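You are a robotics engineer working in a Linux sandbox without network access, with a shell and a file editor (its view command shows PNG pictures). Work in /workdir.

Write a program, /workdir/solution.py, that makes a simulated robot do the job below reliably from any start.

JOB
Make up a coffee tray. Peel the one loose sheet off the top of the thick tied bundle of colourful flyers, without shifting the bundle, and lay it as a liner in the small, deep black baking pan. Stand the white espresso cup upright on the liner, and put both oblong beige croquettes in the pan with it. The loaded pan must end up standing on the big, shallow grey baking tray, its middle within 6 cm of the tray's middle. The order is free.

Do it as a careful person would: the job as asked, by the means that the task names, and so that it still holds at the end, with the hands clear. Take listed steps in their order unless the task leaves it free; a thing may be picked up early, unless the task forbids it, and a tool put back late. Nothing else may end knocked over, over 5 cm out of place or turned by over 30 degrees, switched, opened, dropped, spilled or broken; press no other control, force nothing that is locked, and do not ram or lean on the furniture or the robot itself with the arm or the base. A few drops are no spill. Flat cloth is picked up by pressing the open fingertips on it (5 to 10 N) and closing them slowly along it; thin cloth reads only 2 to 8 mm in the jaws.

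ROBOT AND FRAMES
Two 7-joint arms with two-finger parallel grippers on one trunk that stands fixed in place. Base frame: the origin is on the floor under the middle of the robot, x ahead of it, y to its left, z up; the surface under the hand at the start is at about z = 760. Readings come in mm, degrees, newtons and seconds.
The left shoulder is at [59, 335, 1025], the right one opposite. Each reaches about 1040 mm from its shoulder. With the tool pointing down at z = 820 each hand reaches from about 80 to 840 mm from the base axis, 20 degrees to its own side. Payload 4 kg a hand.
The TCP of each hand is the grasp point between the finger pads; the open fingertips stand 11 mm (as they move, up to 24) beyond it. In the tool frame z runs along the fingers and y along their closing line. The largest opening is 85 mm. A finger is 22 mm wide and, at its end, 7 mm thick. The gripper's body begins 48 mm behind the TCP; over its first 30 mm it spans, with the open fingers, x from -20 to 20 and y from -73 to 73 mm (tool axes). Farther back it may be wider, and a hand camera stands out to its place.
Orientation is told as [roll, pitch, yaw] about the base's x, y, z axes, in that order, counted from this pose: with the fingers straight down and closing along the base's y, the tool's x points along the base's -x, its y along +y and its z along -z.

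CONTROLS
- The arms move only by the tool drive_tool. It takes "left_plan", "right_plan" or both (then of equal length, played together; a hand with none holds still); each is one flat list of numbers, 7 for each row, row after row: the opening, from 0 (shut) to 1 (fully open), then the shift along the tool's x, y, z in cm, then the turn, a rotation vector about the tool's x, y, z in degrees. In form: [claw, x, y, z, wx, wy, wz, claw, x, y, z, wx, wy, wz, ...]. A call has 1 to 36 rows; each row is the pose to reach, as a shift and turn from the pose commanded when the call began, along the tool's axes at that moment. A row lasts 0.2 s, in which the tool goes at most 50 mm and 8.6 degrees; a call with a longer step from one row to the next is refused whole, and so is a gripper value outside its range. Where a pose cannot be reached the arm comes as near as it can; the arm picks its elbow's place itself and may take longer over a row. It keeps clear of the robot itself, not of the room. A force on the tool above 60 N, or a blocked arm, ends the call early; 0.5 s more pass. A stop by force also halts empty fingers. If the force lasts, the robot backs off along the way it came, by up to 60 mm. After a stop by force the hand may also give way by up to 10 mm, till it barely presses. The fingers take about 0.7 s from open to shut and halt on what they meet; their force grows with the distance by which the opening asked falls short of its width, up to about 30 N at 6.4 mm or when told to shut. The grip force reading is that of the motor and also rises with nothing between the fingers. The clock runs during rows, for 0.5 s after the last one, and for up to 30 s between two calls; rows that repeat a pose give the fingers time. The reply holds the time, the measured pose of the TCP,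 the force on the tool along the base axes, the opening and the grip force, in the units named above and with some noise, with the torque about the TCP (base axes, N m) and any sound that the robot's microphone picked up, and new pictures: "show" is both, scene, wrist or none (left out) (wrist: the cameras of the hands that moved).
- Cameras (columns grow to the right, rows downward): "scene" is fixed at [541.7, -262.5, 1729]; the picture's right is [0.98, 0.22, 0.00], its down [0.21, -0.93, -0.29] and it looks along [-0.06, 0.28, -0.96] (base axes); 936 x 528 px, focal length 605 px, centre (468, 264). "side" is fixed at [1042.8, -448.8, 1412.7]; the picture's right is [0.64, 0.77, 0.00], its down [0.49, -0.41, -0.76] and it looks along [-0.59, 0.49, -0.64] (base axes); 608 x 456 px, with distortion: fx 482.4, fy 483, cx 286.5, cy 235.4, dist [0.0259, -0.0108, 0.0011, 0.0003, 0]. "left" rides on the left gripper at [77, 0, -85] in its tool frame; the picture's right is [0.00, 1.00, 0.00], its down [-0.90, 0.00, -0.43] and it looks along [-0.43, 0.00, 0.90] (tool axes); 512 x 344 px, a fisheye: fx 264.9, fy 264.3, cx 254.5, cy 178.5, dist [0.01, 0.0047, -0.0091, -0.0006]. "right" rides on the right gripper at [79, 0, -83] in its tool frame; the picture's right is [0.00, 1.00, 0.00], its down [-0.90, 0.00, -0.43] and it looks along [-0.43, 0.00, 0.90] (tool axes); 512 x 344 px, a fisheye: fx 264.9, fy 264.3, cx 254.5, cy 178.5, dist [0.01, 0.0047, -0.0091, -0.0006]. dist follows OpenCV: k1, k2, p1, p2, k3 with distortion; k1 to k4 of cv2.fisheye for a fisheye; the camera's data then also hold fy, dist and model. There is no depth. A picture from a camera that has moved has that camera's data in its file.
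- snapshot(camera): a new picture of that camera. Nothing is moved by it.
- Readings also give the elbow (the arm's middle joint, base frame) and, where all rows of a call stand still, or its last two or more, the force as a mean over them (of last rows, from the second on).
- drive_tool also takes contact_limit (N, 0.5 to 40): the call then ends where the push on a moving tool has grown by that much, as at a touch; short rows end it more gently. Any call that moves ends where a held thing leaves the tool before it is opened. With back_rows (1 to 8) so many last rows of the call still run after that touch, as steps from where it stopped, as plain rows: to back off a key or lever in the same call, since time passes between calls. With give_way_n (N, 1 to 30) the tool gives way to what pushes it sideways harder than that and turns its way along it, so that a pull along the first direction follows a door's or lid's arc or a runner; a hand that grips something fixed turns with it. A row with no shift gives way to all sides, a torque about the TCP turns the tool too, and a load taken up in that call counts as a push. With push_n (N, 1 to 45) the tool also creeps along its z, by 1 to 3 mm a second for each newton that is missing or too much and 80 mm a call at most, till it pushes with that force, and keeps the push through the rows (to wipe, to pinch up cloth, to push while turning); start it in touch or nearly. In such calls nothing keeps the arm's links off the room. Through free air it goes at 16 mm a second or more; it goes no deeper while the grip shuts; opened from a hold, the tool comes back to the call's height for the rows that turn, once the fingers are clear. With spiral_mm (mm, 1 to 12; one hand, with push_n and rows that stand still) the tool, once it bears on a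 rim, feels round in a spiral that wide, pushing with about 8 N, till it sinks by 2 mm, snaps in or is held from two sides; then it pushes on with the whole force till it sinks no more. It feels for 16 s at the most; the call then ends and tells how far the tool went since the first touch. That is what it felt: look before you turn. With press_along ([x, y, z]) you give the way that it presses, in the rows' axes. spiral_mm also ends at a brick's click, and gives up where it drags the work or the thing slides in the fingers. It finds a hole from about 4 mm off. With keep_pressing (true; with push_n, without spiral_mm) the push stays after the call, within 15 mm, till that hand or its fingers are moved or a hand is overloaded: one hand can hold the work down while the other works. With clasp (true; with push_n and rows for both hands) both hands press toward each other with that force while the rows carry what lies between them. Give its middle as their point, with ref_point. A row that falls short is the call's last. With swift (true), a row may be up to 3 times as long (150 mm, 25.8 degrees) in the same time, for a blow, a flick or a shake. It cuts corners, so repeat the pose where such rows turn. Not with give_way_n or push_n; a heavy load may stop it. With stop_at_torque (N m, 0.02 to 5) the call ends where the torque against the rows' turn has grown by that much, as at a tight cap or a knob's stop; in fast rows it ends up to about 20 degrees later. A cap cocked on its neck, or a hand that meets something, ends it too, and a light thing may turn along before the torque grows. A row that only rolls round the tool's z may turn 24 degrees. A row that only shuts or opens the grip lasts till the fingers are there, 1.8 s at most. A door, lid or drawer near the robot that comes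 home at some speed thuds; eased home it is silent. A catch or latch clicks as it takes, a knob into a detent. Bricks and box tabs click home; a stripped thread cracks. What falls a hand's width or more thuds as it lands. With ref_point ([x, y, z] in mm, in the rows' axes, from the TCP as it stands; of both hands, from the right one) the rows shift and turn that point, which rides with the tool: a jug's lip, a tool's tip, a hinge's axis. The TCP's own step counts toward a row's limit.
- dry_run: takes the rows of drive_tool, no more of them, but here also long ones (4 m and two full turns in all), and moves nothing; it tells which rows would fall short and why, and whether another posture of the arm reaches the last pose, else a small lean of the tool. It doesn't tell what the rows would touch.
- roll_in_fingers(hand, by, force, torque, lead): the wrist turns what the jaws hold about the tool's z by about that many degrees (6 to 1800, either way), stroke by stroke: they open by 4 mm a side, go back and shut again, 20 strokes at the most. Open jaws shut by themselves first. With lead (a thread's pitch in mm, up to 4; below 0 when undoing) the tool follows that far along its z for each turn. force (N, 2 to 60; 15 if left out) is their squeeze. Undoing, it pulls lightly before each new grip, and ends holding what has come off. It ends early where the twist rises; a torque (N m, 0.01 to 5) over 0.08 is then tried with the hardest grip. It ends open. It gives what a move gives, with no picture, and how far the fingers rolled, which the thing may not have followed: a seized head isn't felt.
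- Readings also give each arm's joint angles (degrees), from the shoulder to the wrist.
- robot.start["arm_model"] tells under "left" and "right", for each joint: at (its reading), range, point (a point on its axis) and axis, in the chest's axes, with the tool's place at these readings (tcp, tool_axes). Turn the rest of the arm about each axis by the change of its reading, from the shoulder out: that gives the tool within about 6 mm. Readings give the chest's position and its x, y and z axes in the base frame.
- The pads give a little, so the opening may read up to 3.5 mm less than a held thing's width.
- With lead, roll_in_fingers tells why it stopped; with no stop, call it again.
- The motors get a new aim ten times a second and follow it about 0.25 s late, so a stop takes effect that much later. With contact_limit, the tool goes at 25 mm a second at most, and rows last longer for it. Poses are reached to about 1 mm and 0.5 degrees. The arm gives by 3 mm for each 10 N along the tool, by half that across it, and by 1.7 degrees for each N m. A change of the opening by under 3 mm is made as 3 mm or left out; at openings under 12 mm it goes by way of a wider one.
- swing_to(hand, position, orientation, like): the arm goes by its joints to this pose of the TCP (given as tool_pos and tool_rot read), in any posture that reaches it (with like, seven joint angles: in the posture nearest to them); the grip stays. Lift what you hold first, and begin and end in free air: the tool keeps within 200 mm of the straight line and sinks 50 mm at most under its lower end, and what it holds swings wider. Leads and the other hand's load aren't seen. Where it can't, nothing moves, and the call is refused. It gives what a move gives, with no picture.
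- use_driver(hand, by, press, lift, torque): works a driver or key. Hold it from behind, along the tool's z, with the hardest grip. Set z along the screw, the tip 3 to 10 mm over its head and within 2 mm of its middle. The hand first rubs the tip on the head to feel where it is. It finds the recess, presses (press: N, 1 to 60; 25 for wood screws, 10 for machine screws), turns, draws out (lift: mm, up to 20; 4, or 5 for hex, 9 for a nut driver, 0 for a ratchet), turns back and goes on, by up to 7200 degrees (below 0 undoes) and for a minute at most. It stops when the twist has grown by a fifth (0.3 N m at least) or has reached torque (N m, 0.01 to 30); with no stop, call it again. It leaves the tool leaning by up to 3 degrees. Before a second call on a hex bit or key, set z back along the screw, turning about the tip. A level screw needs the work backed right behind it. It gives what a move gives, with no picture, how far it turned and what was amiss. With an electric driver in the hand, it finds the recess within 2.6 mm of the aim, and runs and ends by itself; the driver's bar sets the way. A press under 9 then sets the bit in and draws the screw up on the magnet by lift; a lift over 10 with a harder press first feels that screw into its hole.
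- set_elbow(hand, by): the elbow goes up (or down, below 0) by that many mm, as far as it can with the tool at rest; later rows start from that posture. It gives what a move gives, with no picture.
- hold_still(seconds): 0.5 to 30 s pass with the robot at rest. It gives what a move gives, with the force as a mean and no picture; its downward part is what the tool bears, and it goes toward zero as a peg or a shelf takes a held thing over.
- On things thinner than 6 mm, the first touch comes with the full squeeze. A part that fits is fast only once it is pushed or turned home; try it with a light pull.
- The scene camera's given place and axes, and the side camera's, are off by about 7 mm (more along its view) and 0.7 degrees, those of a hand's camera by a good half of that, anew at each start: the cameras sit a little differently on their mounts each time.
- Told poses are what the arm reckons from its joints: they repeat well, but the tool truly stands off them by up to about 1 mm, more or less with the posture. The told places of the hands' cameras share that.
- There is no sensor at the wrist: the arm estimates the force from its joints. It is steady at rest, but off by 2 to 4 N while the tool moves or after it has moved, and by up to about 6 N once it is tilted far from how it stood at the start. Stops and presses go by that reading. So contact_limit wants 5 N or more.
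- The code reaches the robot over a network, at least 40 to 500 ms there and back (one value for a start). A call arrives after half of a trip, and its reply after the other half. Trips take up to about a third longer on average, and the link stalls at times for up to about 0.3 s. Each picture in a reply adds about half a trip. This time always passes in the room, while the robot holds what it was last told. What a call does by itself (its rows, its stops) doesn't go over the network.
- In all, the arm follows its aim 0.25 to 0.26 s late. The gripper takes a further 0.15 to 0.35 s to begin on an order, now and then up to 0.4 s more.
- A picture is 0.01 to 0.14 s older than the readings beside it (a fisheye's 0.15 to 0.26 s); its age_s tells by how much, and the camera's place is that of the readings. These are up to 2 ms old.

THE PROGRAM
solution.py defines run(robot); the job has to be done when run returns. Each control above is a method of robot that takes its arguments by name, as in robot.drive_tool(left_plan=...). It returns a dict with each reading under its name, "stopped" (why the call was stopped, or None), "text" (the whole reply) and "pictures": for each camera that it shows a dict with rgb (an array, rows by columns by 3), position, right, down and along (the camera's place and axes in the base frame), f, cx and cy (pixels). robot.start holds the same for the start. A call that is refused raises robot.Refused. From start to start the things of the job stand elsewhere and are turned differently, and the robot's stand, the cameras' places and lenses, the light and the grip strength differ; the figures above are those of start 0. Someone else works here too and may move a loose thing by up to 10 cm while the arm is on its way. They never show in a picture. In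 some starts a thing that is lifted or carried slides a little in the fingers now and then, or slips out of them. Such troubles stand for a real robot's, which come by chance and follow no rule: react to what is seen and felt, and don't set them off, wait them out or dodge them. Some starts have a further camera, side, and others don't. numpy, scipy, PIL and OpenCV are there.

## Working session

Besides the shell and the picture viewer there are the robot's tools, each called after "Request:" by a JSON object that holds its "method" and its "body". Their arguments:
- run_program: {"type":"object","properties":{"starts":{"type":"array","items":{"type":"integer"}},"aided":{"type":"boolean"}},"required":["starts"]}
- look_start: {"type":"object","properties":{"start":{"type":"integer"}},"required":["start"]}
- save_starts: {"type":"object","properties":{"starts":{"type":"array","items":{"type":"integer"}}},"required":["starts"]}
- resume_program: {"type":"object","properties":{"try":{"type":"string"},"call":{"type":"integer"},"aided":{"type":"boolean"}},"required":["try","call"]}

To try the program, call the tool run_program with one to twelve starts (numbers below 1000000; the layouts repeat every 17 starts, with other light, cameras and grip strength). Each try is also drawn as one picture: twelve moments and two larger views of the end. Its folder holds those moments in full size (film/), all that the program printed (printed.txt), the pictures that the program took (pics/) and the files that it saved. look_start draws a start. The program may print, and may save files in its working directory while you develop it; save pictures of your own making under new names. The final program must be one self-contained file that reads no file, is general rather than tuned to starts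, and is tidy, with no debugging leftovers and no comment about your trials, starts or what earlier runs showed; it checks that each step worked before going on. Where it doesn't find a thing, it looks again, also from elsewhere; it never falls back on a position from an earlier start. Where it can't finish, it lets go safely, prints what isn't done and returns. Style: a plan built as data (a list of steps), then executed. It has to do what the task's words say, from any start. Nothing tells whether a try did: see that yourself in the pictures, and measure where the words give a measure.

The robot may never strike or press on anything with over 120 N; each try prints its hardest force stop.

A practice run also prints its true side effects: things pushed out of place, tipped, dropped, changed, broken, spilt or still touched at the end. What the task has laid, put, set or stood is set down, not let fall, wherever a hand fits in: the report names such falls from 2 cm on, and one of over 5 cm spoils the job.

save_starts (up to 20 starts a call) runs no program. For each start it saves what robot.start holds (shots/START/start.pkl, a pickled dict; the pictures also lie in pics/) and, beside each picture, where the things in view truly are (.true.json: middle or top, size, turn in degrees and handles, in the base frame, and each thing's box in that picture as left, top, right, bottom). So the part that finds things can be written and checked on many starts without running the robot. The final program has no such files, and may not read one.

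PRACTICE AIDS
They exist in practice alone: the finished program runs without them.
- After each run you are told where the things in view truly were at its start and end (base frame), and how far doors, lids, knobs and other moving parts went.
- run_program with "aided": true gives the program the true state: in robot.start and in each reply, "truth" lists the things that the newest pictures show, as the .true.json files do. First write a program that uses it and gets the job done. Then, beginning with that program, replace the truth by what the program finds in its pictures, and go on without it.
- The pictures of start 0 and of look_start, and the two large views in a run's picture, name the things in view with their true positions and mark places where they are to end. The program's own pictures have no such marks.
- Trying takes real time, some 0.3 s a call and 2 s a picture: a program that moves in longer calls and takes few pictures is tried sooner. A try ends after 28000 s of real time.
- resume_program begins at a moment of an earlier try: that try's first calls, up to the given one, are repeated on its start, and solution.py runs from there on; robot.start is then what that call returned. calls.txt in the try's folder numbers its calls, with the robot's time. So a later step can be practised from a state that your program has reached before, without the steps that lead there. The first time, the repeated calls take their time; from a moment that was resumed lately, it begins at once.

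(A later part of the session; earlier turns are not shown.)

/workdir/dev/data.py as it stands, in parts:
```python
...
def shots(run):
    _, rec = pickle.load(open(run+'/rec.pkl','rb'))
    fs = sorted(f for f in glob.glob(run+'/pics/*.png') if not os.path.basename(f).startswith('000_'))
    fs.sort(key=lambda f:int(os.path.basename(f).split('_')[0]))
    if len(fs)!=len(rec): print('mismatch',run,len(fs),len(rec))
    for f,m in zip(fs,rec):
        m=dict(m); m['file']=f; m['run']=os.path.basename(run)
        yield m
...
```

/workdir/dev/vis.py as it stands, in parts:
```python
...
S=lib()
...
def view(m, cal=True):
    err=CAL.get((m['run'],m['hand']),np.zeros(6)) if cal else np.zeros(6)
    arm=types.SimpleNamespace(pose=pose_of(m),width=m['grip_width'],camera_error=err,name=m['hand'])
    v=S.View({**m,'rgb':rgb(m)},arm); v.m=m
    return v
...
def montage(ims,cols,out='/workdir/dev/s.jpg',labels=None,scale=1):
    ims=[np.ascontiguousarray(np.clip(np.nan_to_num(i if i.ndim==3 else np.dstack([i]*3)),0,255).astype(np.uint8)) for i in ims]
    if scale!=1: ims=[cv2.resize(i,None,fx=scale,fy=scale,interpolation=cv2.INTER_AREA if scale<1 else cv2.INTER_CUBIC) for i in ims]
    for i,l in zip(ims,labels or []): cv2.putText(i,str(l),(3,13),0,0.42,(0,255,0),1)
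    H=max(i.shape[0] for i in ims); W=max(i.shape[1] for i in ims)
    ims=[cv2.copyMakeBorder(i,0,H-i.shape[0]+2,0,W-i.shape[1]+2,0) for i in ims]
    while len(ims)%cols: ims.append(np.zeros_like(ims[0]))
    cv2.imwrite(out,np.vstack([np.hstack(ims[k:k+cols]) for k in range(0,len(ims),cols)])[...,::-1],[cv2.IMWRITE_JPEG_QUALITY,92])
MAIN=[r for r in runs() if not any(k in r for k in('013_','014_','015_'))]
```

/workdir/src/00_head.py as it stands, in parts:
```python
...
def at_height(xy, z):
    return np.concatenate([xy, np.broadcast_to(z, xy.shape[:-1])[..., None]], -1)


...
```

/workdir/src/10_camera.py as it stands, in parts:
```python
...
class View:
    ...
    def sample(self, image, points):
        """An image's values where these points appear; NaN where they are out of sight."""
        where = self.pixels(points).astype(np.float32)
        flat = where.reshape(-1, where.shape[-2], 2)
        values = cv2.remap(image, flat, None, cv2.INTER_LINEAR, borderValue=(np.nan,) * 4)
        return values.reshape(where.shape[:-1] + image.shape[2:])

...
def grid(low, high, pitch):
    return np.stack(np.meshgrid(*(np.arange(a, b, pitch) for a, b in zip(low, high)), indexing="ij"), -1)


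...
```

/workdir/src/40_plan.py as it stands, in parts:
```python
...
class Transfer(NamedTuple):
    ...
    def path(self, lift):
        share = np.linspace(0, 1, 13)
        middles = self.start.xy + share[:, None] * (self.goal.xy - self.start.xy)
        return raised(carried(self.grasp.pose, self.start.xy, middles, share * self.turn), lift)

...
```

```bash
cd /workdir; cat dev/vis.py dev/data.py dev/evalfind.py dev/evalnear.py dev/show.sh dev/plancheck.py dev/offline.py; ls runs; ls shots | head -40
```

```text
import sys, types, glob, os, pickle; sys.path.insert(0,'/workdir/dev')
import numpy as np, cv2
from data import runs, shots, rgb
from scipy.spatial.transform import Rotation
def lib(files=None):
    m = types.ModuleType('sol'); sys.modules['sol'] = m
    for f in files or sorted(glob.glob('/workdir/src/[0-2]*.py')): exec(compile(open(f).read(), f, 'exec'), m.__dict__)
    return m
S=lib()
T={}; exec(open('/workdir/dev/truthfind.py').read(), {**S.__dict__}, T); 
TF=dict(S.__dict__); exec(open('/workdir/dev/truthfind.py').read(), TF)
def pose_of(m):
    spin = Rotation.from_euler("xyz", m['tool_rot'], degrees=True)
    fingers = spin.apply([0, 0, -1])
    lean = np.degrees(np.arctan2(S.norm(fingers[:2]), -fingers[2])) * S.unit(S.heading(fingers))
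    level = Rotation.from_rotvec([-lean[1], lean[0], 0], degrees=True) * spin
    return np.array([*m['tool_pos'], S.heading(level.apply([1, 0, 0])), *lean])
CAL=pickle.load(open('/workdir/dev/cal.pkl','rb')) if os.path.exists('/workdir/dev/cal.pkl') else {}
def view(m, cal=True):
    err=CAL.get((m['run'],m['hand']),np.zeros(6)) if cal else np.zeros(6)
    arm=types.SimpleNamespace(pose=pose_of(m),width=m['grip_width'],camera_error=err,name=m['hand'])
    v=S.View({**m,'rgb':rgb(m)},arm); v.m=m
    return v
def top(v,xy,z,half=(150,150),px=1.,image=None):
    """x up, y left"""
    xs=xy[0]+np.arange(half[0],-half[0],-px); ys=xy[1]+np.arange(half[1],-half[1],-px)
    P=np.stack([*np.meshgrid(xs,ys,indexing='ij'),np.full((len(xs),len(ys)),float(z))],-1)
    return v.sample(v.rgb if image is None else image,P)
def montage(ims,cols,out='/workdir/dev/s.jpg',labels=None,scale=1):
    ims=[np.ascontiguousarray(np.clip(np.nan_to_num(i if i.ndim==3 else np.dstack([i]*3)),0,255).astype(np.uint8)) for i in ims]
    if scale!=1: ims=[cv2.resize(i,None,fx=scale,fy=scale,interpolation=cv2.INTER_AREA if scale<1 else cv2.INTER_CUBIC) for i in ims]
    for i,l in zip(ims,labels or []): cv2.putText(i,str(l),(3,13),0,0.42,(0,255,0),1)
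    H=max(i.shape[0] for i in ims); W=max(i.shape[1] for i in ims)
    ims=[cv2.copyMakeBorder(i,0,H-i.shape[0]+2,0,W-i.shape[1]+2,0) for i in ims]
    while len(ims)%cols: ims.append(np.zeros_like(ims[0]))
    cv2.imwrite(out,np.vstack([np.hstack(ims[k:k+cols]) for k in range(0,len(ims),cols)])[...,::-1],[cv2.IMWRITE_JPEG_QUALITY,92])
MAIN=[r for r in runs() if not any(k in r for k in('013_','014_','015_'))]
import glob, pickle, os, numpy as np, cv2
def runs(pattern='*'):
    return sorted(d for d in glob.glob('/workdir/runs/'+pattern) if os.path.exists(d+'/rec.pkl'))
def shots(run):
    _, rec = pickle.load(open(run+'/rec.pkl','rb'))
    fs = sorted(f for f in glob.glob(run+'/pics/*.png') if not os.path.basename(f).startswith('000_'))
    fs.sort(key=lambda f:int(os.path.basename(f).split('_')[0]))
    if len(fs)!=len(rec): print('mismatch',run,len(fs),len(rec))
    for f,m in zip(fs,rec):
        m=dict(m); m['file']=f; m['run']=os.path.basename(run)
        yield m
def rgb(m): return cv2.imread(m['file'])[...,::-1].copy()
import sys,time; sys.path.insert(0,'/workdir/dev')
from vis import *
from multiprocessing import Pool
K={'tray':('TRAY_SHAPE','find_trays'),'pan':('PAN_SHAPE','find_pans'),'bundle':('BUNDLE_SHAPE','find_bundles'),'sheet':('SHEET_SHAPE','find_sheets'),'cup':('CUP_SHAPE','find_cups'),'cro':('CROQUETTE_SHAPE','find_croquettes')}
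def report(found,true,sym):
    out=[];used=set()
    for t in true:
        c=[k for k,f in enumerate(found) if S.norm(f.xy-t.xy)<20]
        if c: f=found[c[0]]; used|=set(c); out.append(f"{f.score:.2f} e{S.norm(f.xy-t.xy):.1f}/{S.wrap(f.yaw-t.yaw,sym):.0f}")
        else: out.append('MISS')
    o=[f for k,f in enumerate(found) if k not in used]
    return ' '.join(out)+(f" (x{o[0].score:.2f}@{o[0].xy[0]:.0f},{o[0].xy[1]:.0f})" if o else '')
def one(r):
    vs=[view(m) for m in shots(r) if m['where'].startswith('survey')][:6]; out=[]
    for k in sys.argv[1:]:
        shape=getattr(S,K[k][0])._replace(least_score=0); true=TF[K[k][1]](vs); t=time.time()
        win=S.around(true[0].xy+30,200) if k=='sheet' else S.WORKSPACE
        found=S.find(vs,shape,win,816 if k=='sheet' else 760,20 if k=='cro' else 5)
        out.append(f"{k} {report(found,true,shape.symmetry)}"+(f" {time.time()-t:.1f}s" if r==MAIN[0] else ''))
    return os.path.basename(r)[9:]+' '+' | '.join(out)
if __name__=='__main__':
    cv2.setNumThreads(1)
    with Pool(2) as p:
        for l in p.imap(one,[r for r in MAIN if not r.endswith(('011_start4','011_start6'))]): print(l,flush=True)
import sys,time; sys.path.insert(0,'/workdir/dev')
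from vis import *
from evalfind import K
from multiprocessing import Pool
import warnings; warnings.simplefilter('ignore')
def groups(r):
    sh=list(shots(r)); k=0
    while k<len(sh):
        m=sh[k]; w=m['where']; k+=1
        if w.startswith('survey'): continue
        if 'inspect' in w:
            g=[m]
            if k<len(sh) and 'inspect' in sh[k]['where']: g.append(sh[k]); k+=1
            yield 'inspect%d'%len(g),g,['tray','pan','cup','cro','sheet']
        elif 'move/look' in w and m['grip_width']<60: yield 'hold_'+w[:7],[m],['tray'] if 'put_pan' in w else ['pan']+(['cup'] if 'croq' in w else [])
        elif w=='lay_liner/look' and m['grip_width']<60: yield 'hold_sheet%d'%(m['position'][2]>1000),[m],['pan']
        elif w.startswith('lay_liner'): yield 'slide',[m],['sheet','bundle']
        else: yield 'low' if m['grip_width']<80 else 'hover',[m],[{'put_pan':'pan','stand_c':'cup','put_cro':'cro'}[w[:7]]]
def one(r):
    out=[]; rng=np.random.default_rng(0)
    for name,g,kinds in groups(r):
        vs=[view(m) for m in g]; pan=TF['find_pans'](vs)
        for k in kinds:
            if sys.argv[1:] and k not in sys.argv[1:]: continue
            shape=getattr(S,K[k][0])._replace(least_score=0); true=TF[K[k][1]](vs)
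            for t in true:
                if name.startswith('insp') and k in('cup','cro','sheet') and (not pan or pan[0].outside(t.xy,S.PAN)>0): continue
                if name in('hover','low') and k=='cro' and S.norm(t.xy-g[0]['tool_pos'][:2])>45: continue
                if k=='sheet' and name!='slide': t=S.replace(t,z=768)
                found=S.find(vs,shape,S.around(t.xy+rng.uniform(-20,20,2),125),t.z,8 if k=='cro' else 5)
                c=[S.refine(vs,shape,S.replace(t,xy=t.xy+rng.uniform(-3,3,2),yaw=t.yaw+rng.uniform(-2,2)))]; o=[f for f in found if all(S.norm(f.xy-u.xy)>=20 for u in true)]
                out.append((name,k,c[0].score if c else 0,S.norm(c[0].xy-t.xy) if c else 99,abs(S.wrap(c[0].yaw-t.yaw,shape.symmetry)) if c else 99,o[0].score if o else 0,g[0]['run']+'/'+os.path.basename(g[0]['file'])[:3]))
    return out
if __name__=='__main__':
    cv2.setNumThreads(1)
    with Pool(2) as p: R=sum(p.map(one,MAIN,1),[])
    pickle.dump(R,open('/tmp/near.pkl','wb'))
    for key in sorted({r[:2] for r in R},key=lambda k:k[::-1]):
        rr=[r for r in R if r[:2]==key]; A=np.array([r[2:6] for r in rr],float)
        bad=[f"{r[6]} s{r[2]:.2f} e{r[3]:.0f}/{r[4]:.0f} x{r[5]:.2f}" for r in rr if r[2]<r[5]-.1 or r[3]>5 or r[4]>10]
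        print(*key[::-1],len(rr),'score',np.percentile(A[:,0],[0,10,50]).round(2),'err',np.percentile(A[:,1],[50,90,100]).round(1),'yaw',np.percentile(A[:,2],[90,100]).round(),'false',np.percentile(A[:,3],[50,100]).round(2),len(bad),bad[:3])
#!/bin/bash
# show.sh run from to
sed -E 's/ j \[[^]]*\]//; s/look_down_on\/look_from/ldo/; s/the force on the tool changed by as much as was asked.*/TOUCH/; s/; the commanded pose.*//' /workdir/runs/$1/log.txt | awk -v a=$2 -v b=$3 '($1+0>=a && $1+0<=b) || $1+0==0' | cut -c1-${4:-220}
import sys, time; sys.path.insert(0,'/workdir/dev')
from offline import *
from dataclasses import replace
S=lib()
def job_for(s):
    job=S.Job(types.SimpleNamespace(start=load(s)))
    v=[types.SimpleNamespace(picture={'truth':truth(s)})]
    job.tray=S.find_trays(v)[0]; job.pan=S.find_pans(v)[0]; job.bundle=S.find_bundles(v)[0]; job.sheet=S.find_sheets(v)[0]
    job.cup=S.find_cups(v)[0]; job.croquettes=S.find_croquettes(v); job.clutter=S.find_clutter(v)
    return job
def plan(job,kind,thing,spots):
    ob=job.obstacles(but=thing)
    t=S.best_transfer(thing,[g for a in job.arms for g in kind.grasps(a,thing)],spots(ob),ob,kind.release_opening)
    g=t.grasp
    txt=f"{kind.name[:3]} {g.arm.name[0]} yaw{g.pose[3]:.0f} lean{S.norm(g.pose[4:]):.0f} turn{t.turn:.0f} clr{ob.clearance(S.placed(S.gripper_points(g.opening),g.pose)):.0f}/{ob.clearance(S.placed(S.gripper_points(kind.release_opening),t.release)):.0f} lift{S.carrying_height(t,kind.footprint,ob):.0f}"
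    return t.goal,txt
if __name__=='__main__':
  for s in range(17):
    job=job_for(s); out=[]
    job.pan,txt=plan(job,S.PANS,job.pan,job.spots_on_tray); out.append(txt)
    try:
        l=job.lining(); ob=job.obstacles(); pts=S.placed(S.gripper_points(36),l.take.poses(S.REACHING_UNDER))
        out.append(f"sheet {l.arm.name[0]} way{l.take.way%360:.0f} yaw{l.take.yaw:.0f}>{l.lay.yaw:.0f} clr{ob.clearance(pts).round()}")
    except S.Setback as e: out.append(str(e))
    pan=replace(job.pan,yaw=S.wrap(job.pan.yaw,180))
    job.cup,txt=plan(job,S.CUPS,job.cup,lambda ob:S.spots_in_pan(pan,[(40,0)],S.CUP_FOOTPRINT,ob,np.arange(0,360,15))); out.append(txt)
    for k in range(len(job.croquettes)):
        job.croquettes[k],txt=plan(job,S.CROQUETTES,job.croquettes[k],lambda ob:S.spots_in_pan(pan,[(-35,35),(-35,-35)],S.CROQUETTE_FOOTPRINT,ob,np.arange(0,360,15))); out.append(txt)
    print(s,' | '.join(out))
import sys, pickle, numpy as np, types
sys.path.insert(0, '/workdir/dev')
from mont import load
from truth import truth
def lib(kind='truth'):
    import glob
    fs = sorted(glob.glob('/workdir/src/*.py'))
    if kind == 'truth': fs = ['/workdir/src/00_head.py', '/workdir/src/10_camera.py', '/workdir/dev/truthfind.py', '/workdir/src/30_arm.py', '/workdir/src/40_plan.py', '/workdir/src/50_job.py']
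    m = types.ModuleType('sol'); sys.modules['sol'] = m
    for f in fs: exec(compile(open(f).read(), f, 'exec'), m.__dict__)
    return m
002_start0
003_start1
003_start2
003_start3
003_start4
003_start5
003_start7
004_start1
004_start8
005_start1
005_start13
005_start8
006_start13
007_start13
008_start1
009_start1
010_start1
011_start0
011_start2
011_start3
011_start4
011_start5
011_start6
011_start7
011_start8
012_start8
013_start6
014_start6
015_start6
016_start10
016_start11
016_start12
016_start13
016_start14
016_start15
016_start16
016_start4
016_start6
016_start9
0
1
10
11
12
13
14
15
16
2
3
4
5
6
7
8
9
```

```bash
cd /workdir; ls runs/016_start12 runs/016_start12/film; cat runs/016_start12/printed.txt; dev/show.sh 016_start12 0 200 170 | head -150
```

```text
runs/016_start12:
calls.txt
film
film.png
log.txt
pics
printed.txt
rec.pkl
solution.py

runs/016_start12/film:
00_0s.png
01_27s.png
02_45s.png
03_65s.png
04_85s.png
05_102s.png
06_122s.png
07_149s.png
08_178s.png
09_210s.png
10_249s.png
11_279s.png
1 9.8 L take_stand/swing [400, 470, 1050] [0, 0, -130] F [-1.1, -0.5, 0.0] w 85.1 0.0  
2 19.1 R take_stand/swing [400, -470, 1050] [0, 0, 130] F [2.0, 0.0, -2.1] w 85.1 0.1  
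3 21.9 L survey/look_from/travel/play [536, 200, 1072] [0, 25, 180] F [-1.2, -1.4, 0.3] w 85.1 0.2  
4 22.7 L survey/look_from/look/grip/play [535, 200, 1072] [0, 25, -180] F [-1.3, -1.3, 0.3] w 85.1 0.1  
5 PIC left survey/look_from/look ('coupon flyer', [400.0, -270.0, 816.0], None, None, [[356.0, -375.0, 816.0], [465.0, -364.0, 816.0], [444.0, -165.0, 816.0], [335.0, -17
6 26.6 L survey/look_from/travel/play [601, 138, 1046] [0, 0, 90] F [-0.5, -0.4, -0.2] w 85.1 0.1  
7 27.4 L survey/look_from/look/grip/play [600, 138, 1045] [0, 0, 90] F [-0.8, -0.3, -0.8] w 85.1 0.0  
8 PIC left survey/look_from/look
9 33.7 L survey/look_from/travel/play [600, 323, 1046] [0, 0, -90] F [-2.1, -0.8, -0.7] w 85.1 0.1  
10 34.5 L survey/look_from/look/grip/play [600, 322, 1046] [0, 0, -90] F [-2.0, -0.8, -0.7] w 85.1 0.1  
11 PIC left survey/look_from/look
12 37.2 L survey/make_way_for/travel/play [400, 470, 1051] [0, 0, -130] F [-0.9, -1.3, -0.1] w 85.1 0.1  
13 39.9 R survey/look_from/travel/play [536, -201, 1072] [0, 26, 180] F [1.5, -1.1, -0.8] w 85.1 0.0  
14 40.7 R survey/look_from/look/grip/play [536, -201, 1072] [0, 26, 180] F [1.3, -1.2, -1.0] w 85.1 0.0  
15 PIC right survey/look_from/look
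16 44.6 R survey/look_from/travel/play [600, -138, 1046] [0, 0, -90] F [1.8, -0.5, 0.6] w 85.1 0.1  
17 45.4 R survey/look_from/look/grip/play [600, -138, 1046] [0, 0, -90] F [1.9, -0.8, 0.3] w 85.1 0.2  
18 PIC right survey/look_from/look
19 51.5 R survey/look_from/travel/play [600, -322, 1046] [0, 0, 90] F [1.0, 0.7, -1.6] w 85.1 0.1  
20 52.4 R survey/look_from/look/grip/play [600, -322, 1046] [0, 0, 90] F [1.0, 0.7, -1.6] w 85.1 0.1  
21 PIC right survey/look_from/look
22 55.1 R put_pan_on_tray/move/approach/make_way_for/travel/play [399, -470, 1050] [0, 0, 130] F [3.7, 1.4, -1.1] w 85.1 0.1  
23 57.6 L put_pan_on_tray/move/approach/travel/play [386, 238, 934] [0, 0, 180] F [-1.2, -1.1, 0.0] w 85.1 0.0  
24 58.8 L put_pan_on_tray/move/approach/travel/go/play [387, 238, 904] [0, 0, 180] F [-0.5, -0.3, -1.3] w 85.1 0.1  
25 59.7 L put_pan_on_tray/move/approach/look/grip/play [387, 238, 904] [0, 0, 180] F [-0.7, -0.3, -1.3] w 85.1 0.0  
26 PIC left put_pan_on_tray/move/approach/look
27 61.4 L put_pan_on_tray/move/approach/travel/go/play [387, 238, 838] [0, 0, -180] F [-0.5, -0.7, 0.0] w 32.6 0.0  
28 62.2 L put_pan_on_tray/move/approach/look/grip/play [387, 238, 838] [0, 0, -180] F [-0.5, -0.4, 0.2] w 32.6 0.0  
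29 PIC left put_pan_on_tray/move/approach/look
30 65.5 L put_pan_on_tray/move/feel_to/play [386, 238, 798] [0, 0, 180] F [-0.5, -1.0, 0.2] w 32.6 0.0  
31 67.1 L put_pan_on_tray/move/grip/play [387, 238, 798] [0, 0, 180] F [-1.2, -0.3, 0.1] w 3.0 38.4  
32 71.4 L put_pan_on_tray/move/go/play [667, 83, 872] [0, 0, -180] F [-2.2, -0.8, -3.9] w 3.0 38.1  
33 72.3 L put_pan_on_tray/move/look/grip/play [667, 83, 872] [0, 0, -180] F [-2.3, -0.8, -3.9] w 3.0 38.1  
34 PIC left put_pan_on_tray/move/look ('baking pan', [667.0, -1.0, 854.0], 90.0, 1)
35 74.5 L put_pan_on_tray/move/go/play [667, 82, 820] [0, 0, 180] F [-1.1, 0.3, -3.5] w 3.0 38.3  
36 76.8 L put_pan_on_tray/move/feel_to/play [668, 82, 802] [0, 0, -180] F [-0.8, -1.3, -2.9] w 3.0 38.6 stopped in row 8 (left hand): TOUCH
37 78.2 L put_pan_on_tray/move/grip/play [667, 82, 802] [0, 0, -180] F [-1.3, -1.4, -0.6] w 21.8 0.0  
38 80.4 L put_pan_on_tray/move/go/play [667, 82, 907] [0, 0, -180] F [-1.6, -0.2, 0.0] w 21.8 0.1  
39 81.7 L put_pan_on_tray/inspect/ldo/travel/rise/go/play [666, 81, 935] [0, 0, -180] F [-0.5, -1.0, -0.4] w 21.8 0.1  
40 84.7 L put_pan_on_tray/inspect/ldo/travel/play [644, 48, 952] [-8, 24, 114] F [-2.5, -0.8, -1.3] w 82.9 0.1  
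41 85.6 L put_pan_on_tray/inspect/ldo/look/grip/play [645, 49, 952] [-8, 24, 114] F [-2.6, -0.8, -1.5] w 82.9 0.1  
42 PIC left put_pan_on_tray/inspect/ldo/look ('baking pan', [668.0, -2.0, 784.0], 90.0, 0)
43 88.8 L put_pan_on_tray/inspect/ldo/travel/play [614, -9, 952] [8, 24, -172] F [-1.3, -1.9, 0.4] w 82.9 0.1  
44 89.7 L put_pan_on_tray/inspect/ldo/look/grip/play [614, -8, 952] [8, 24, -172] F [-1.4, -2.1, 0.5] w 82.9 0.1  
45 PIC left put_pan_on_tray/inspect/ldo/look
46 93.8 L lay_liner/slide_sheet_over_edge/make_way_for/travel/play [400, 471, 1049] [0, 0, -130] F [-1.3, -0.5, -0.5] w 82.9 0.0  
47 96.4 R lay_liner/slide_sheet_over_edge/travel/play [396, -230, 991] [0, 0, -174] F [1.0, -0.3, -0.7] w 85.1 0.0  
48 97.3 R lay_liner/slide_sheet_over_edge/look/grip/play [396, -230, 991] [0, 0, -174] F [1.1, -0.3, -0.7] w 85.1 0.1  
49 PIC right lay_liner/slide_sheet_over_edge/look
50 99.2 R lay_liner/slide_sheet_over_edge/drag/travel/go/play [394, -220, 878] [0, 0, -174] F [2.2, -0.6, -0.2] w 0.0 34.6  
51 100.4 R lay_liner/slide_sheet_over_edge/drag/go/play [395, -219, 850] [0, 0, -174] F [1.9, 1.6, 1.6] w 0.0 34.3  
52 102.2 R lay_liner/slide_sheet_over_edge/drag/feel_to/play [395, -219, 841] [0, 0, -174] F [0.3, 0.8, 1.8] w 0.0 34.7 stopped in row 6 (right hand): TOUCH
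53 103.2 R lay_liner/slide_sheet_over_edge/drag/grip/play [395, -219, 841] [0, 0, -174] F [0.1, 0.5, 6.2] w 0.0 34.5  
54 106.5 R lay_liner/slide_sheet_over_edge/drag/go/play [391, -182, 841] [0, 0, -174] F [2.8, -2.9, 4.4] w 0.0 35.0  
55 107.9 R lay_liner/slide_sheet_over_edge/drag/go/play [390, -182, 878] [0, 0, -174] F [2.0, 1.3, -2.5] w 0.0 34.9  
56 109.4 R lay_liner/slide_sheet_over_edge/travel/rise/go/play [390, -182, 936] [0, 0, -174] F [-0.1, 1.4, -2.3] w 0.0 34.4  
57 110.8 R lay_liner/slide_sheet_over_edge/travel/play [396, -231, 990] [0, 0, -174] F [3.3, 1.0, -2.3] w 85.1 0.0  
58 111.7 R lay_liner/slide_sheet_over_edge/look/grip/play [396, -230, 989] [0, 0, -174] F [3.4, 0.2, -0.9] w 85.1 0.0  
59 PIC right lay_liner/slide_sheet_over_edge/look ('coupon flyer', [395.0, -233.0, 816.0], None, None, [[352.0, -338.0, 816.0], [461.0, -326.0, 816.0], [438.0, -127.0, 81
60 114.8 R lay_liner/travel/play [378, -87, 935] [62, 0, -173] F [1.8, -3.1, 1.1] w 37.7 0.1  
61 116.2 R lay_liner/travel/go/play [378, -86, 886] [62, 0, -173] F [3.0, -2.3, 1.3] w 37.7 0.1  
62 118.1 R lay_liner/go/play [379, -93, 821] [62, 0, -173] F [2.3, -1.6, 2.6] w 37.7 0.1  
63 120.1 R lay_liner/go/play [383, -133, 821] [62, 0, -173] F [1.6, -0.8, -0.3] w 37.7 0.2  
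64 122.0 R lay_liner/play [383, -133, 828] [62, 0, -174] F [2.5, -1.4, -1.5] w 1.5 38.7  
65 123.0 R lay_liner/grip/play [383, -133, 828] [62, 0, -174] F [2.4, -1.4, -1.5] w 1.5 39.3  
66 126.5 R lay_liner/go/play [392, -208, 1049] [45, 0, -173] F [1.6, -1.0, -1.6] w 1.5 39.2  
67 130.5 R lay_liner/go/play [736, -3, 1045] [45, 0, -90] F [0.8, -3.2, -2.6] w 1.5 39.0  
68 131.3 R lay_liner/look/grip/play [736, -3, 1044] [45, 0, -90] F [1.0, -2.9, -2.2] w 1.5 38.9  
69 PIC right lay_liner/look ('coupon flyer', [782.0, -8.0, 955.0], None, None, [[806.0, -70.0, 864.0], [799.0, 39.0, 854.0], [738.0, 52.0, 1038.0], [735.0, -58.0, 1039.0]
70 138.4 R lay_liner/go/play [586, -2, 822] [35, 0, -90] F [0.4, -2.1, 0.2] w 1.5 39.0  
71 139.2 R lay_liner/look/grip/play [586, -2, 821] [35, 0, -90] F [0.4, -2.1, 0.1] w 1.5 39.3  
72 PIC right lay_liner/look ('coupon flyer', [669.0, -3.0, 777.0], None, None, [[765.0, -57.0, 768.0], [765.0, 53.0, 768.0], [585.0, 53.0, 815.0], [584.0, -57.0, 816.0]],
73 141.1 R lay_liner/grip/play [586, -2, 822] [35, 0, -90] F [0.5, -2.1, 0.2] w 16.3 0.1  
74 143.4 R lay_liner/go/play [547, -3, 881] [35, 0, -90] F [2.5, -0.2, -1.7] w 16.3 0.2  
75 144.8 R lay_liner/inspect/ldo/travel/rise/go/play [546, -2, 934] [35, 0, -90] F [2.1, -0.5, -3.4] w 16.3 0.0  
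76 148.7 R lay_liner/inspect/ldo/travel/play [615, 6, 952] [-8, 24, 172] F [1.3, -0.8, -0.7] w 83.6 0.0  
77 149.5 R lay_liner/inspect/ldo/look/grip/play [615, 5, 952] [-8, 24, 172] F [1.3, -0.7, -0.7] w 83.6 0.0  
78 PIC right lay_liner/inspect/ldo/look ('coupon flyer', [666.0, -3.0, 771.0], None, None, [[765.0, -58.0, 768.0], [765.0, 52.0, 768.0], [571.0, 51.0, 791.0], [571.0, -58
79 152.8 R lay_liner/inspect/ldo/travel/play [645, -51, 953] [8, 24, -115] F [1.3, 0.8, -2.0] w 83.6 0.1  
80 153.6 R lay_liner/inspect/ldo/look/grip/play [645, -51, 953] [8, 24, -115] F [1.4, 0.8, -2.0] w 83.6 0.2  
81 PIC right lay_liner/inspect/ldo/look
82 159.2 R stand_cup/move/approach/make_way_for/travel/play [400, -470, 1049] [0, 0, 130] F [1.2, 1.5, -0.4] w 83.6 0.0  
83 163.6 L stand_cup/move/approach/travel/play [420, -42, 934] [0, 8, 106] F [-0.8, -0.8, -1.7] w 82.9 0.0  
84 164.9 L stand_cup/move/approach/travel/go/play [420, -41, 901] [0, 8, 106] F [-1.9, -0.4, -1.0] w 82.9 0.1  
85 165.7 L stand_cup/move/approach/look/grip/play [420, -41, 902] [0, 8, 106] F [-1.9, -0.4, -1.0] w 82.9 0.1  
86 PIC left stand_cup/move/approach/look
87 167.5 L stand_cup/move/approach/travel/go/play [420, -41, 847] [0, 8, 106] F [-1.0, -1.0, 0.1] w 74.7 0.1  
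88 168.4 L stand_cup/move/approach/look/grip/play [420, -41, 847] [0, 8, 106] F [-1.0, -1.0, 0.0] w 74.7 0.0  
89 PIC left stand_cup/move/approach/look
90 172.2 L stand_cup/move/feel_to/play [420, -42, 796] [0, 8, 106] F [-0.8, -0.4, 0.1] w 74.7 0.1  
91 174.4 L stand_cup/move/grip/play [420, -42, 796] [0, 8, 106] F [-0.9, -0.3, 0.1] w 52.2 42.2  
92 178.3 L stand_cup/move/go/play [707, 1, 866] [0, 8, 120] F [-1.4, -1.3, -0.1] w 52.2 42.4  
93 179.1 L stand_cup/move/look/grip/play [707, 1, 867] [0, 8, 120] F [-1.1, -1.5, 0.0] w 52.2 42.6  
94 PIC left stand_cup/move/look ('espresso cup', [698.0, 16.0, 856.0], 120.0, 3)
95 181.0 L stand_cup/move/go/play [707, -2, 822] [0, 8, 120] F [-1.0, -1.1, -1.5] w 52.2 42.8  
96 183.2 L stand_cup/move/feel_to/play [708, -1, 804] [0, 8, 120] F [-1.7, -0.6, -0.2] w 52.2 42.2 stopped in row 8 (left hand): TOUCH
97 184.6 L stand_cup/move/grip/play [708, -1, 804] [0, 8, 120] F [-1.9, -0.8, -0.9] w 67.3 0.0  
98 186.7 L stand_cup/move/go/play [708, -2, 909] [0, 8, 120] F [-0.6, -0.1, 0.5] w 67.3 0.2  
99 187.9 L stand_cup/inspect/ldo/travel/rise/go/play [703, 1, 935] [0, 8, 120] F [-1.1, -0.1, -1.0] w 67.3 0.1  
100 189.8 L stand_cup/inspect/ldo/travel/play [645, 47, 953] [-8, 24, 114] F [-1.6, -0.5, -1.3] w 83.2 0.1  
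101 190.7 L stand_cup/inspect/ldo/look/grip/play [645, 47, 953] [-8, 24, 114] F [-1.4, -0.5, -1.3] w 83.2 0.1  
102 PIC left stand_cup/inspect/ldo/look ('espresso cup', [699.0, 14.0, 793.0], 120.0, 0)
103 193.9 L stand_cup/inspect/ldo/travel/play [615, -10, 952] [8, 24, -172] F [-1.5, -0.4, -0.4] w 83.2 0.0  
104 194.8 L stand_cup/inspect/ldo/look/grip/play [615, -10, 952] [8, 24, -172] F [-1.5, -0.4, -0.4] w 83.2 0.1  
105 PIC left stand_cup/inspect/ldo/look
106 199.9 L put_croquette/move/approach/make_way_for/travel/play [399, 470, 1051] [0, 0, -130] F [-0.5, -0.1, 0.7] w 83.2 0.1  
107 205.1 R put_croquette/move/approach/travel/play [667, -208, 934] [0, 0, -73] F [1.9, 0.1, 0.2] w 83.6 0.0  
108 206.6 R put_croquette/move/approach/travel/go/play [667, -209, 892] [0, 0, -73] F [1.5, 0.4, 0.5] w 83.6 0.0  
109 207.4 R put_croquette/move/approach/look/grip/play [667, -208, 892] [0, 0, -73] F [1.5, 0.3, 0.5] w 83.6 0.1  
110 PIC right put_croquette/move/approach/look
111 209.4 R put_croquette/move/approach/travel/go/play [667, -209, 812] [0, 0, -73] F [2.3, 0.1, -1.0] w 39.2 0.0  
112 210.3 R put_croquette/move/approach/look/grip/play [667, -209, 812] [0, 0, -73] F [2.4, 0.2, -1.0] w 39.2 0.1  
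113 PIC right put_croquette/move/approach/look
114 212.9 R put_croquette/move/feel_to/play [667, -207, 786] [0, 0, -73] F [1.0, 0.9, 2.3] w 39.2 0.0  
115 214.6 R put_croquette/move/grip/play [667, -207, 786] [0, 0, -73] F [1.0, 0.9, 2.5] w 23.3 8.8  
116 217.8 R put_croquette/move/go/play [628, -32, 857] [0, 0, -105] F [2.6, -2.4, 0.3] w 23.3 8.6  
117 218.6 R put_croquette/move/look/grip/play [629, -32, 857] [0, 0, -105] F [1.8, -0.5, -0.7] w 23.3 8.5  
118 PIC right put_croquette/move/look ('croquette', [629.0, -32.0, 842.0], -107.0, 24)
119 220.5 R put_croquette/move/go/play [628, -33, 812] [0, 0, -105] F [1.8, -1.2, 0.4] w 23.3 8.3  
120 222.8 R put_croquette/move/feel_to/play [628, -32, 794] [0, 0, -105] F [2.9, -1.2, 0.8] w 23.3 9.1 stopped in row 8 (right hand): TOUCH
121 224.0 R put_croquette/move/grip/play [628, -32, 794] [0, 0, -105] F [3.0, -1.2, 0.7] w 37.4 0.1  
122 226.0 R put_croquette/move/go/play [628, -32, 900] [0, 0, -105] F [1.4, 0.5, -2.4] w 37.4 0.0  
123 227.4 R put_croquette/inspect/ldo/travel/rise/go/play [627, -32, 935] [0, 0, -105] F [1.1, 1.0, -1.2] w 37.4 0.1  
124 230.9 R put_croquette/inspect/ldo/travel/play [615, 6, 952] [-8, 24, 172] F [3.8, -1.8, 0.1] w 85.1 0.1  
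125 231.7 R put_croquette/inspect/ldo/look/grip/play [615, 6, 952] [-8, 24, 172] F [3.3, -1.4, -0.6] w 85.1 0.1  
126 PIC right put_croquette/inspect/ldo/look ('croquette', [628.0, -33.0, 779.0], -108.0, 22)
127 235.0 R put_croquette/inspect/ldo/travel/play [646, -52, 952] [8, 24, -115] F [0.0, 1.2, -2.2] w 85.1 0.0  
128 235.8 R put_croquette/inspect/ldo/look/grip/play [645, -51, 952] [8, 24, -115] F [0.3, 0.8, -1.3] w 85.1 0.1  
129 PIC right put_croquette/inspect/ldo/look
130 241.5 R put_croquette/move/approach/travel/play [689, -351, 934] [0, 0, 119] F [0.3, 1.8, -0.2] w 85.1 0.1  
131 243.0 R put_croquette/move/approach/travel/go/play [689, -351, 892] [0, 0, 119] F [1.2, 0.8, 0.6] w 85.1 0.1  
132 243.8 R put_croquette/move/approach/look/grip/play [689, -351, 893] [0, 0, 119] F [1.2, 0.8, 0.6] w 85.1 0.0  
133 PIC right put_croquette/move/approach/look
134 245.7 R put_croquette/move/approach/travel/go/play [689, -351, 811] [0, 0, 119] F [1.9, 2.8, 0.7] w 39.2 0.0  
135 246.5 R put_croquette/move/approach/look/grip/play [689, -351, 811] [0, 0, 119] F [1.7, 3.0, 0.0] w 39.2 0.0  
136 PIC right put_croquette/move/approach/look
137 249.2 R put_croquette/move/feel_to/play [690, -351, 786] [0, 0, 119] F [1.1, 1.2, 1.4] w 39.2 0.1  
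138 251.1 R put_croquette/move/grip/play [690, -351, 786] [0, 0, 119] F [3.1, 0.6, -0.4] w 24.1 11.9  
139 255.8 R put_croquette/move/go/play [626, 38, 857] [0, 0, 135] F [2.1, -0.5, -1.9] w 24.1 12.1  
140 256.7 R put_croquette/move/look/grip/play [626, 38, 857] [0, 0, 135] F [2.1, -0.6, -1.8] w 24.1 12.0  
141 PIC right put_croquette/move/look ('croquette', [625.0, 39.0, 844.0], 136.0, 6)
142 258.7 R put_croquette/move/go/play [628, 38, 811] [0, 0, 135] F [1.7, 0.2, -1.1] w 24.1 12.5  
143 260.9 R put_croquette/move/feel_to/play [629, 38, 794] [0, 0, 135] F [1.7, 0.3, 1.3] w 24.1 11.8 stopped in row 8 (right hand): TOUCH
144 262.3 R put_croquette/move/grip/play [629, 38, 794] [0, 0, 135] F [1.9, 0.5, 0.6] w 36.6 0.1  
145 264.3 R put_croquette/move/go/play [627, 37, 899] [0, 0, 135] F [0.9, -0.4, -2.5] w 36.6 0.0  
146 265.6 R put_croquette/inspect/ldo/travel/rise/go/play [627, 37, 935] [0, 0, 135] F [2.4, 1.2, -1.7] w 36.6 0.1  
147 268.1 R put_croquette/inspect/ldo/travel/play [616, 5, 953] [-8, 24, 172] F [2.7, -1.0, -3.7] w 83.2 0.1  
148 268.9 R put_croquette/inspect/ldo/look/grip/play [616, 5, 953] [-8, 23, 172] F [2.7, -1.0, -3.7] w 83.2 0.0  
149 PIC right put_croquette/inspect/ldo/look ('croquette', [628.0, 39.0, 781.0], 136.0, 6)
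150 272.2 R put_croquette/inspect/ldo/travel/play [645, -51, 952] [8, 24, -115] F [0.6, 2.2, 0.5] w 83.2 0.0  
```

View /workdir/runs/016_start12/film.png

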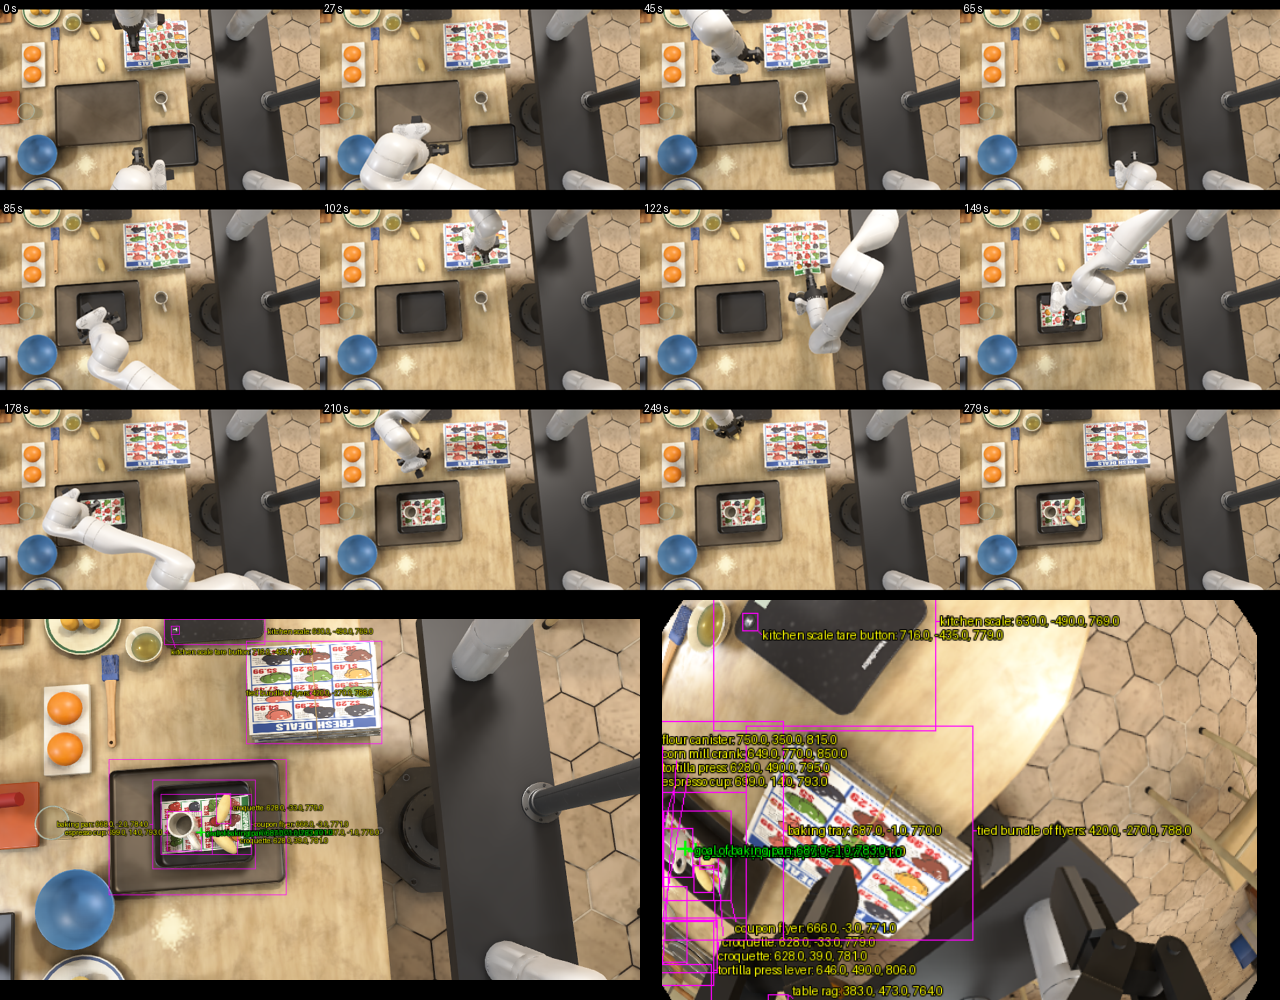

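```bash
cd /workdir; cat > dev/clut0.py <<'EOF'
import sys; sys.path.insert(0,'/workdir/dev')
from vis import *
import warnings; warnings.simplefilter('ignore')
def wood(v):
    t=v.tints
    table=S.at_height(S.grid((300,-450),(900,450),6),760.)
    f=np.dstack([t['light'],t['green'],t['blue']])
    s=v.sample(f,table).reshape(-1,3); s=s[np.isfinite(s).all(1)]
    # mode seeking
    c=np.median(s[s[:,0]>np.median(s[:,0])],0)
    for k in range(5):
        w=np.exp(-(((s-c)/[0.3,0.04,0.1])**2).sum(1)); c=w@s/w.sum()
    d=f-c
    return c,d
ims=[]
for r in [MAIN[int(a)] for a in sys.argv[1:]]:
    vs=[view(m) for m in shots(r) if m['where'].startswith('survey')][:6]
    for v in (vs[0],vs[3]):
        c,d=wood(v); print(os.path.basename(r),c.round(2))
        ims+=[v.rgb,128+d[...,0]*150,128+d[...,1]*900,128+d[...,2]*400]
montage(ims,4,scale=0.7)
EOF
python3 dev/clut0.py 1 4 9; python3 - <<'EOF'
import sys; sys.path.insert(0,'/workdir/dev')
from vis import *
print([os.path.basename(r) for r in MAIN])
EOF
```

```text
011_start0 [ 5.15 -0.16 -0.52]
011_start0 [ 5.15 -0.19 -0.58]
011_start4 [ 5.17 -0.2  -0.5 ]
011_start4 [ 5.08 -0.22 -0.59]
016_start10 [ 5.32 -0.15 -0.39]
016_start10 [ 5.13 -0.16 -0.47]
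['008_start1', '011_start0', '011_start2', '011_start3', '011_start4', '011_start5', '011_start6', '011_start7', '011_start8', '016_start10', '016_start11', '016_start12', '016_start13', '016_start14', '016_start15', '016_start16', '016_start4', '016_start6', '016_start9']
```

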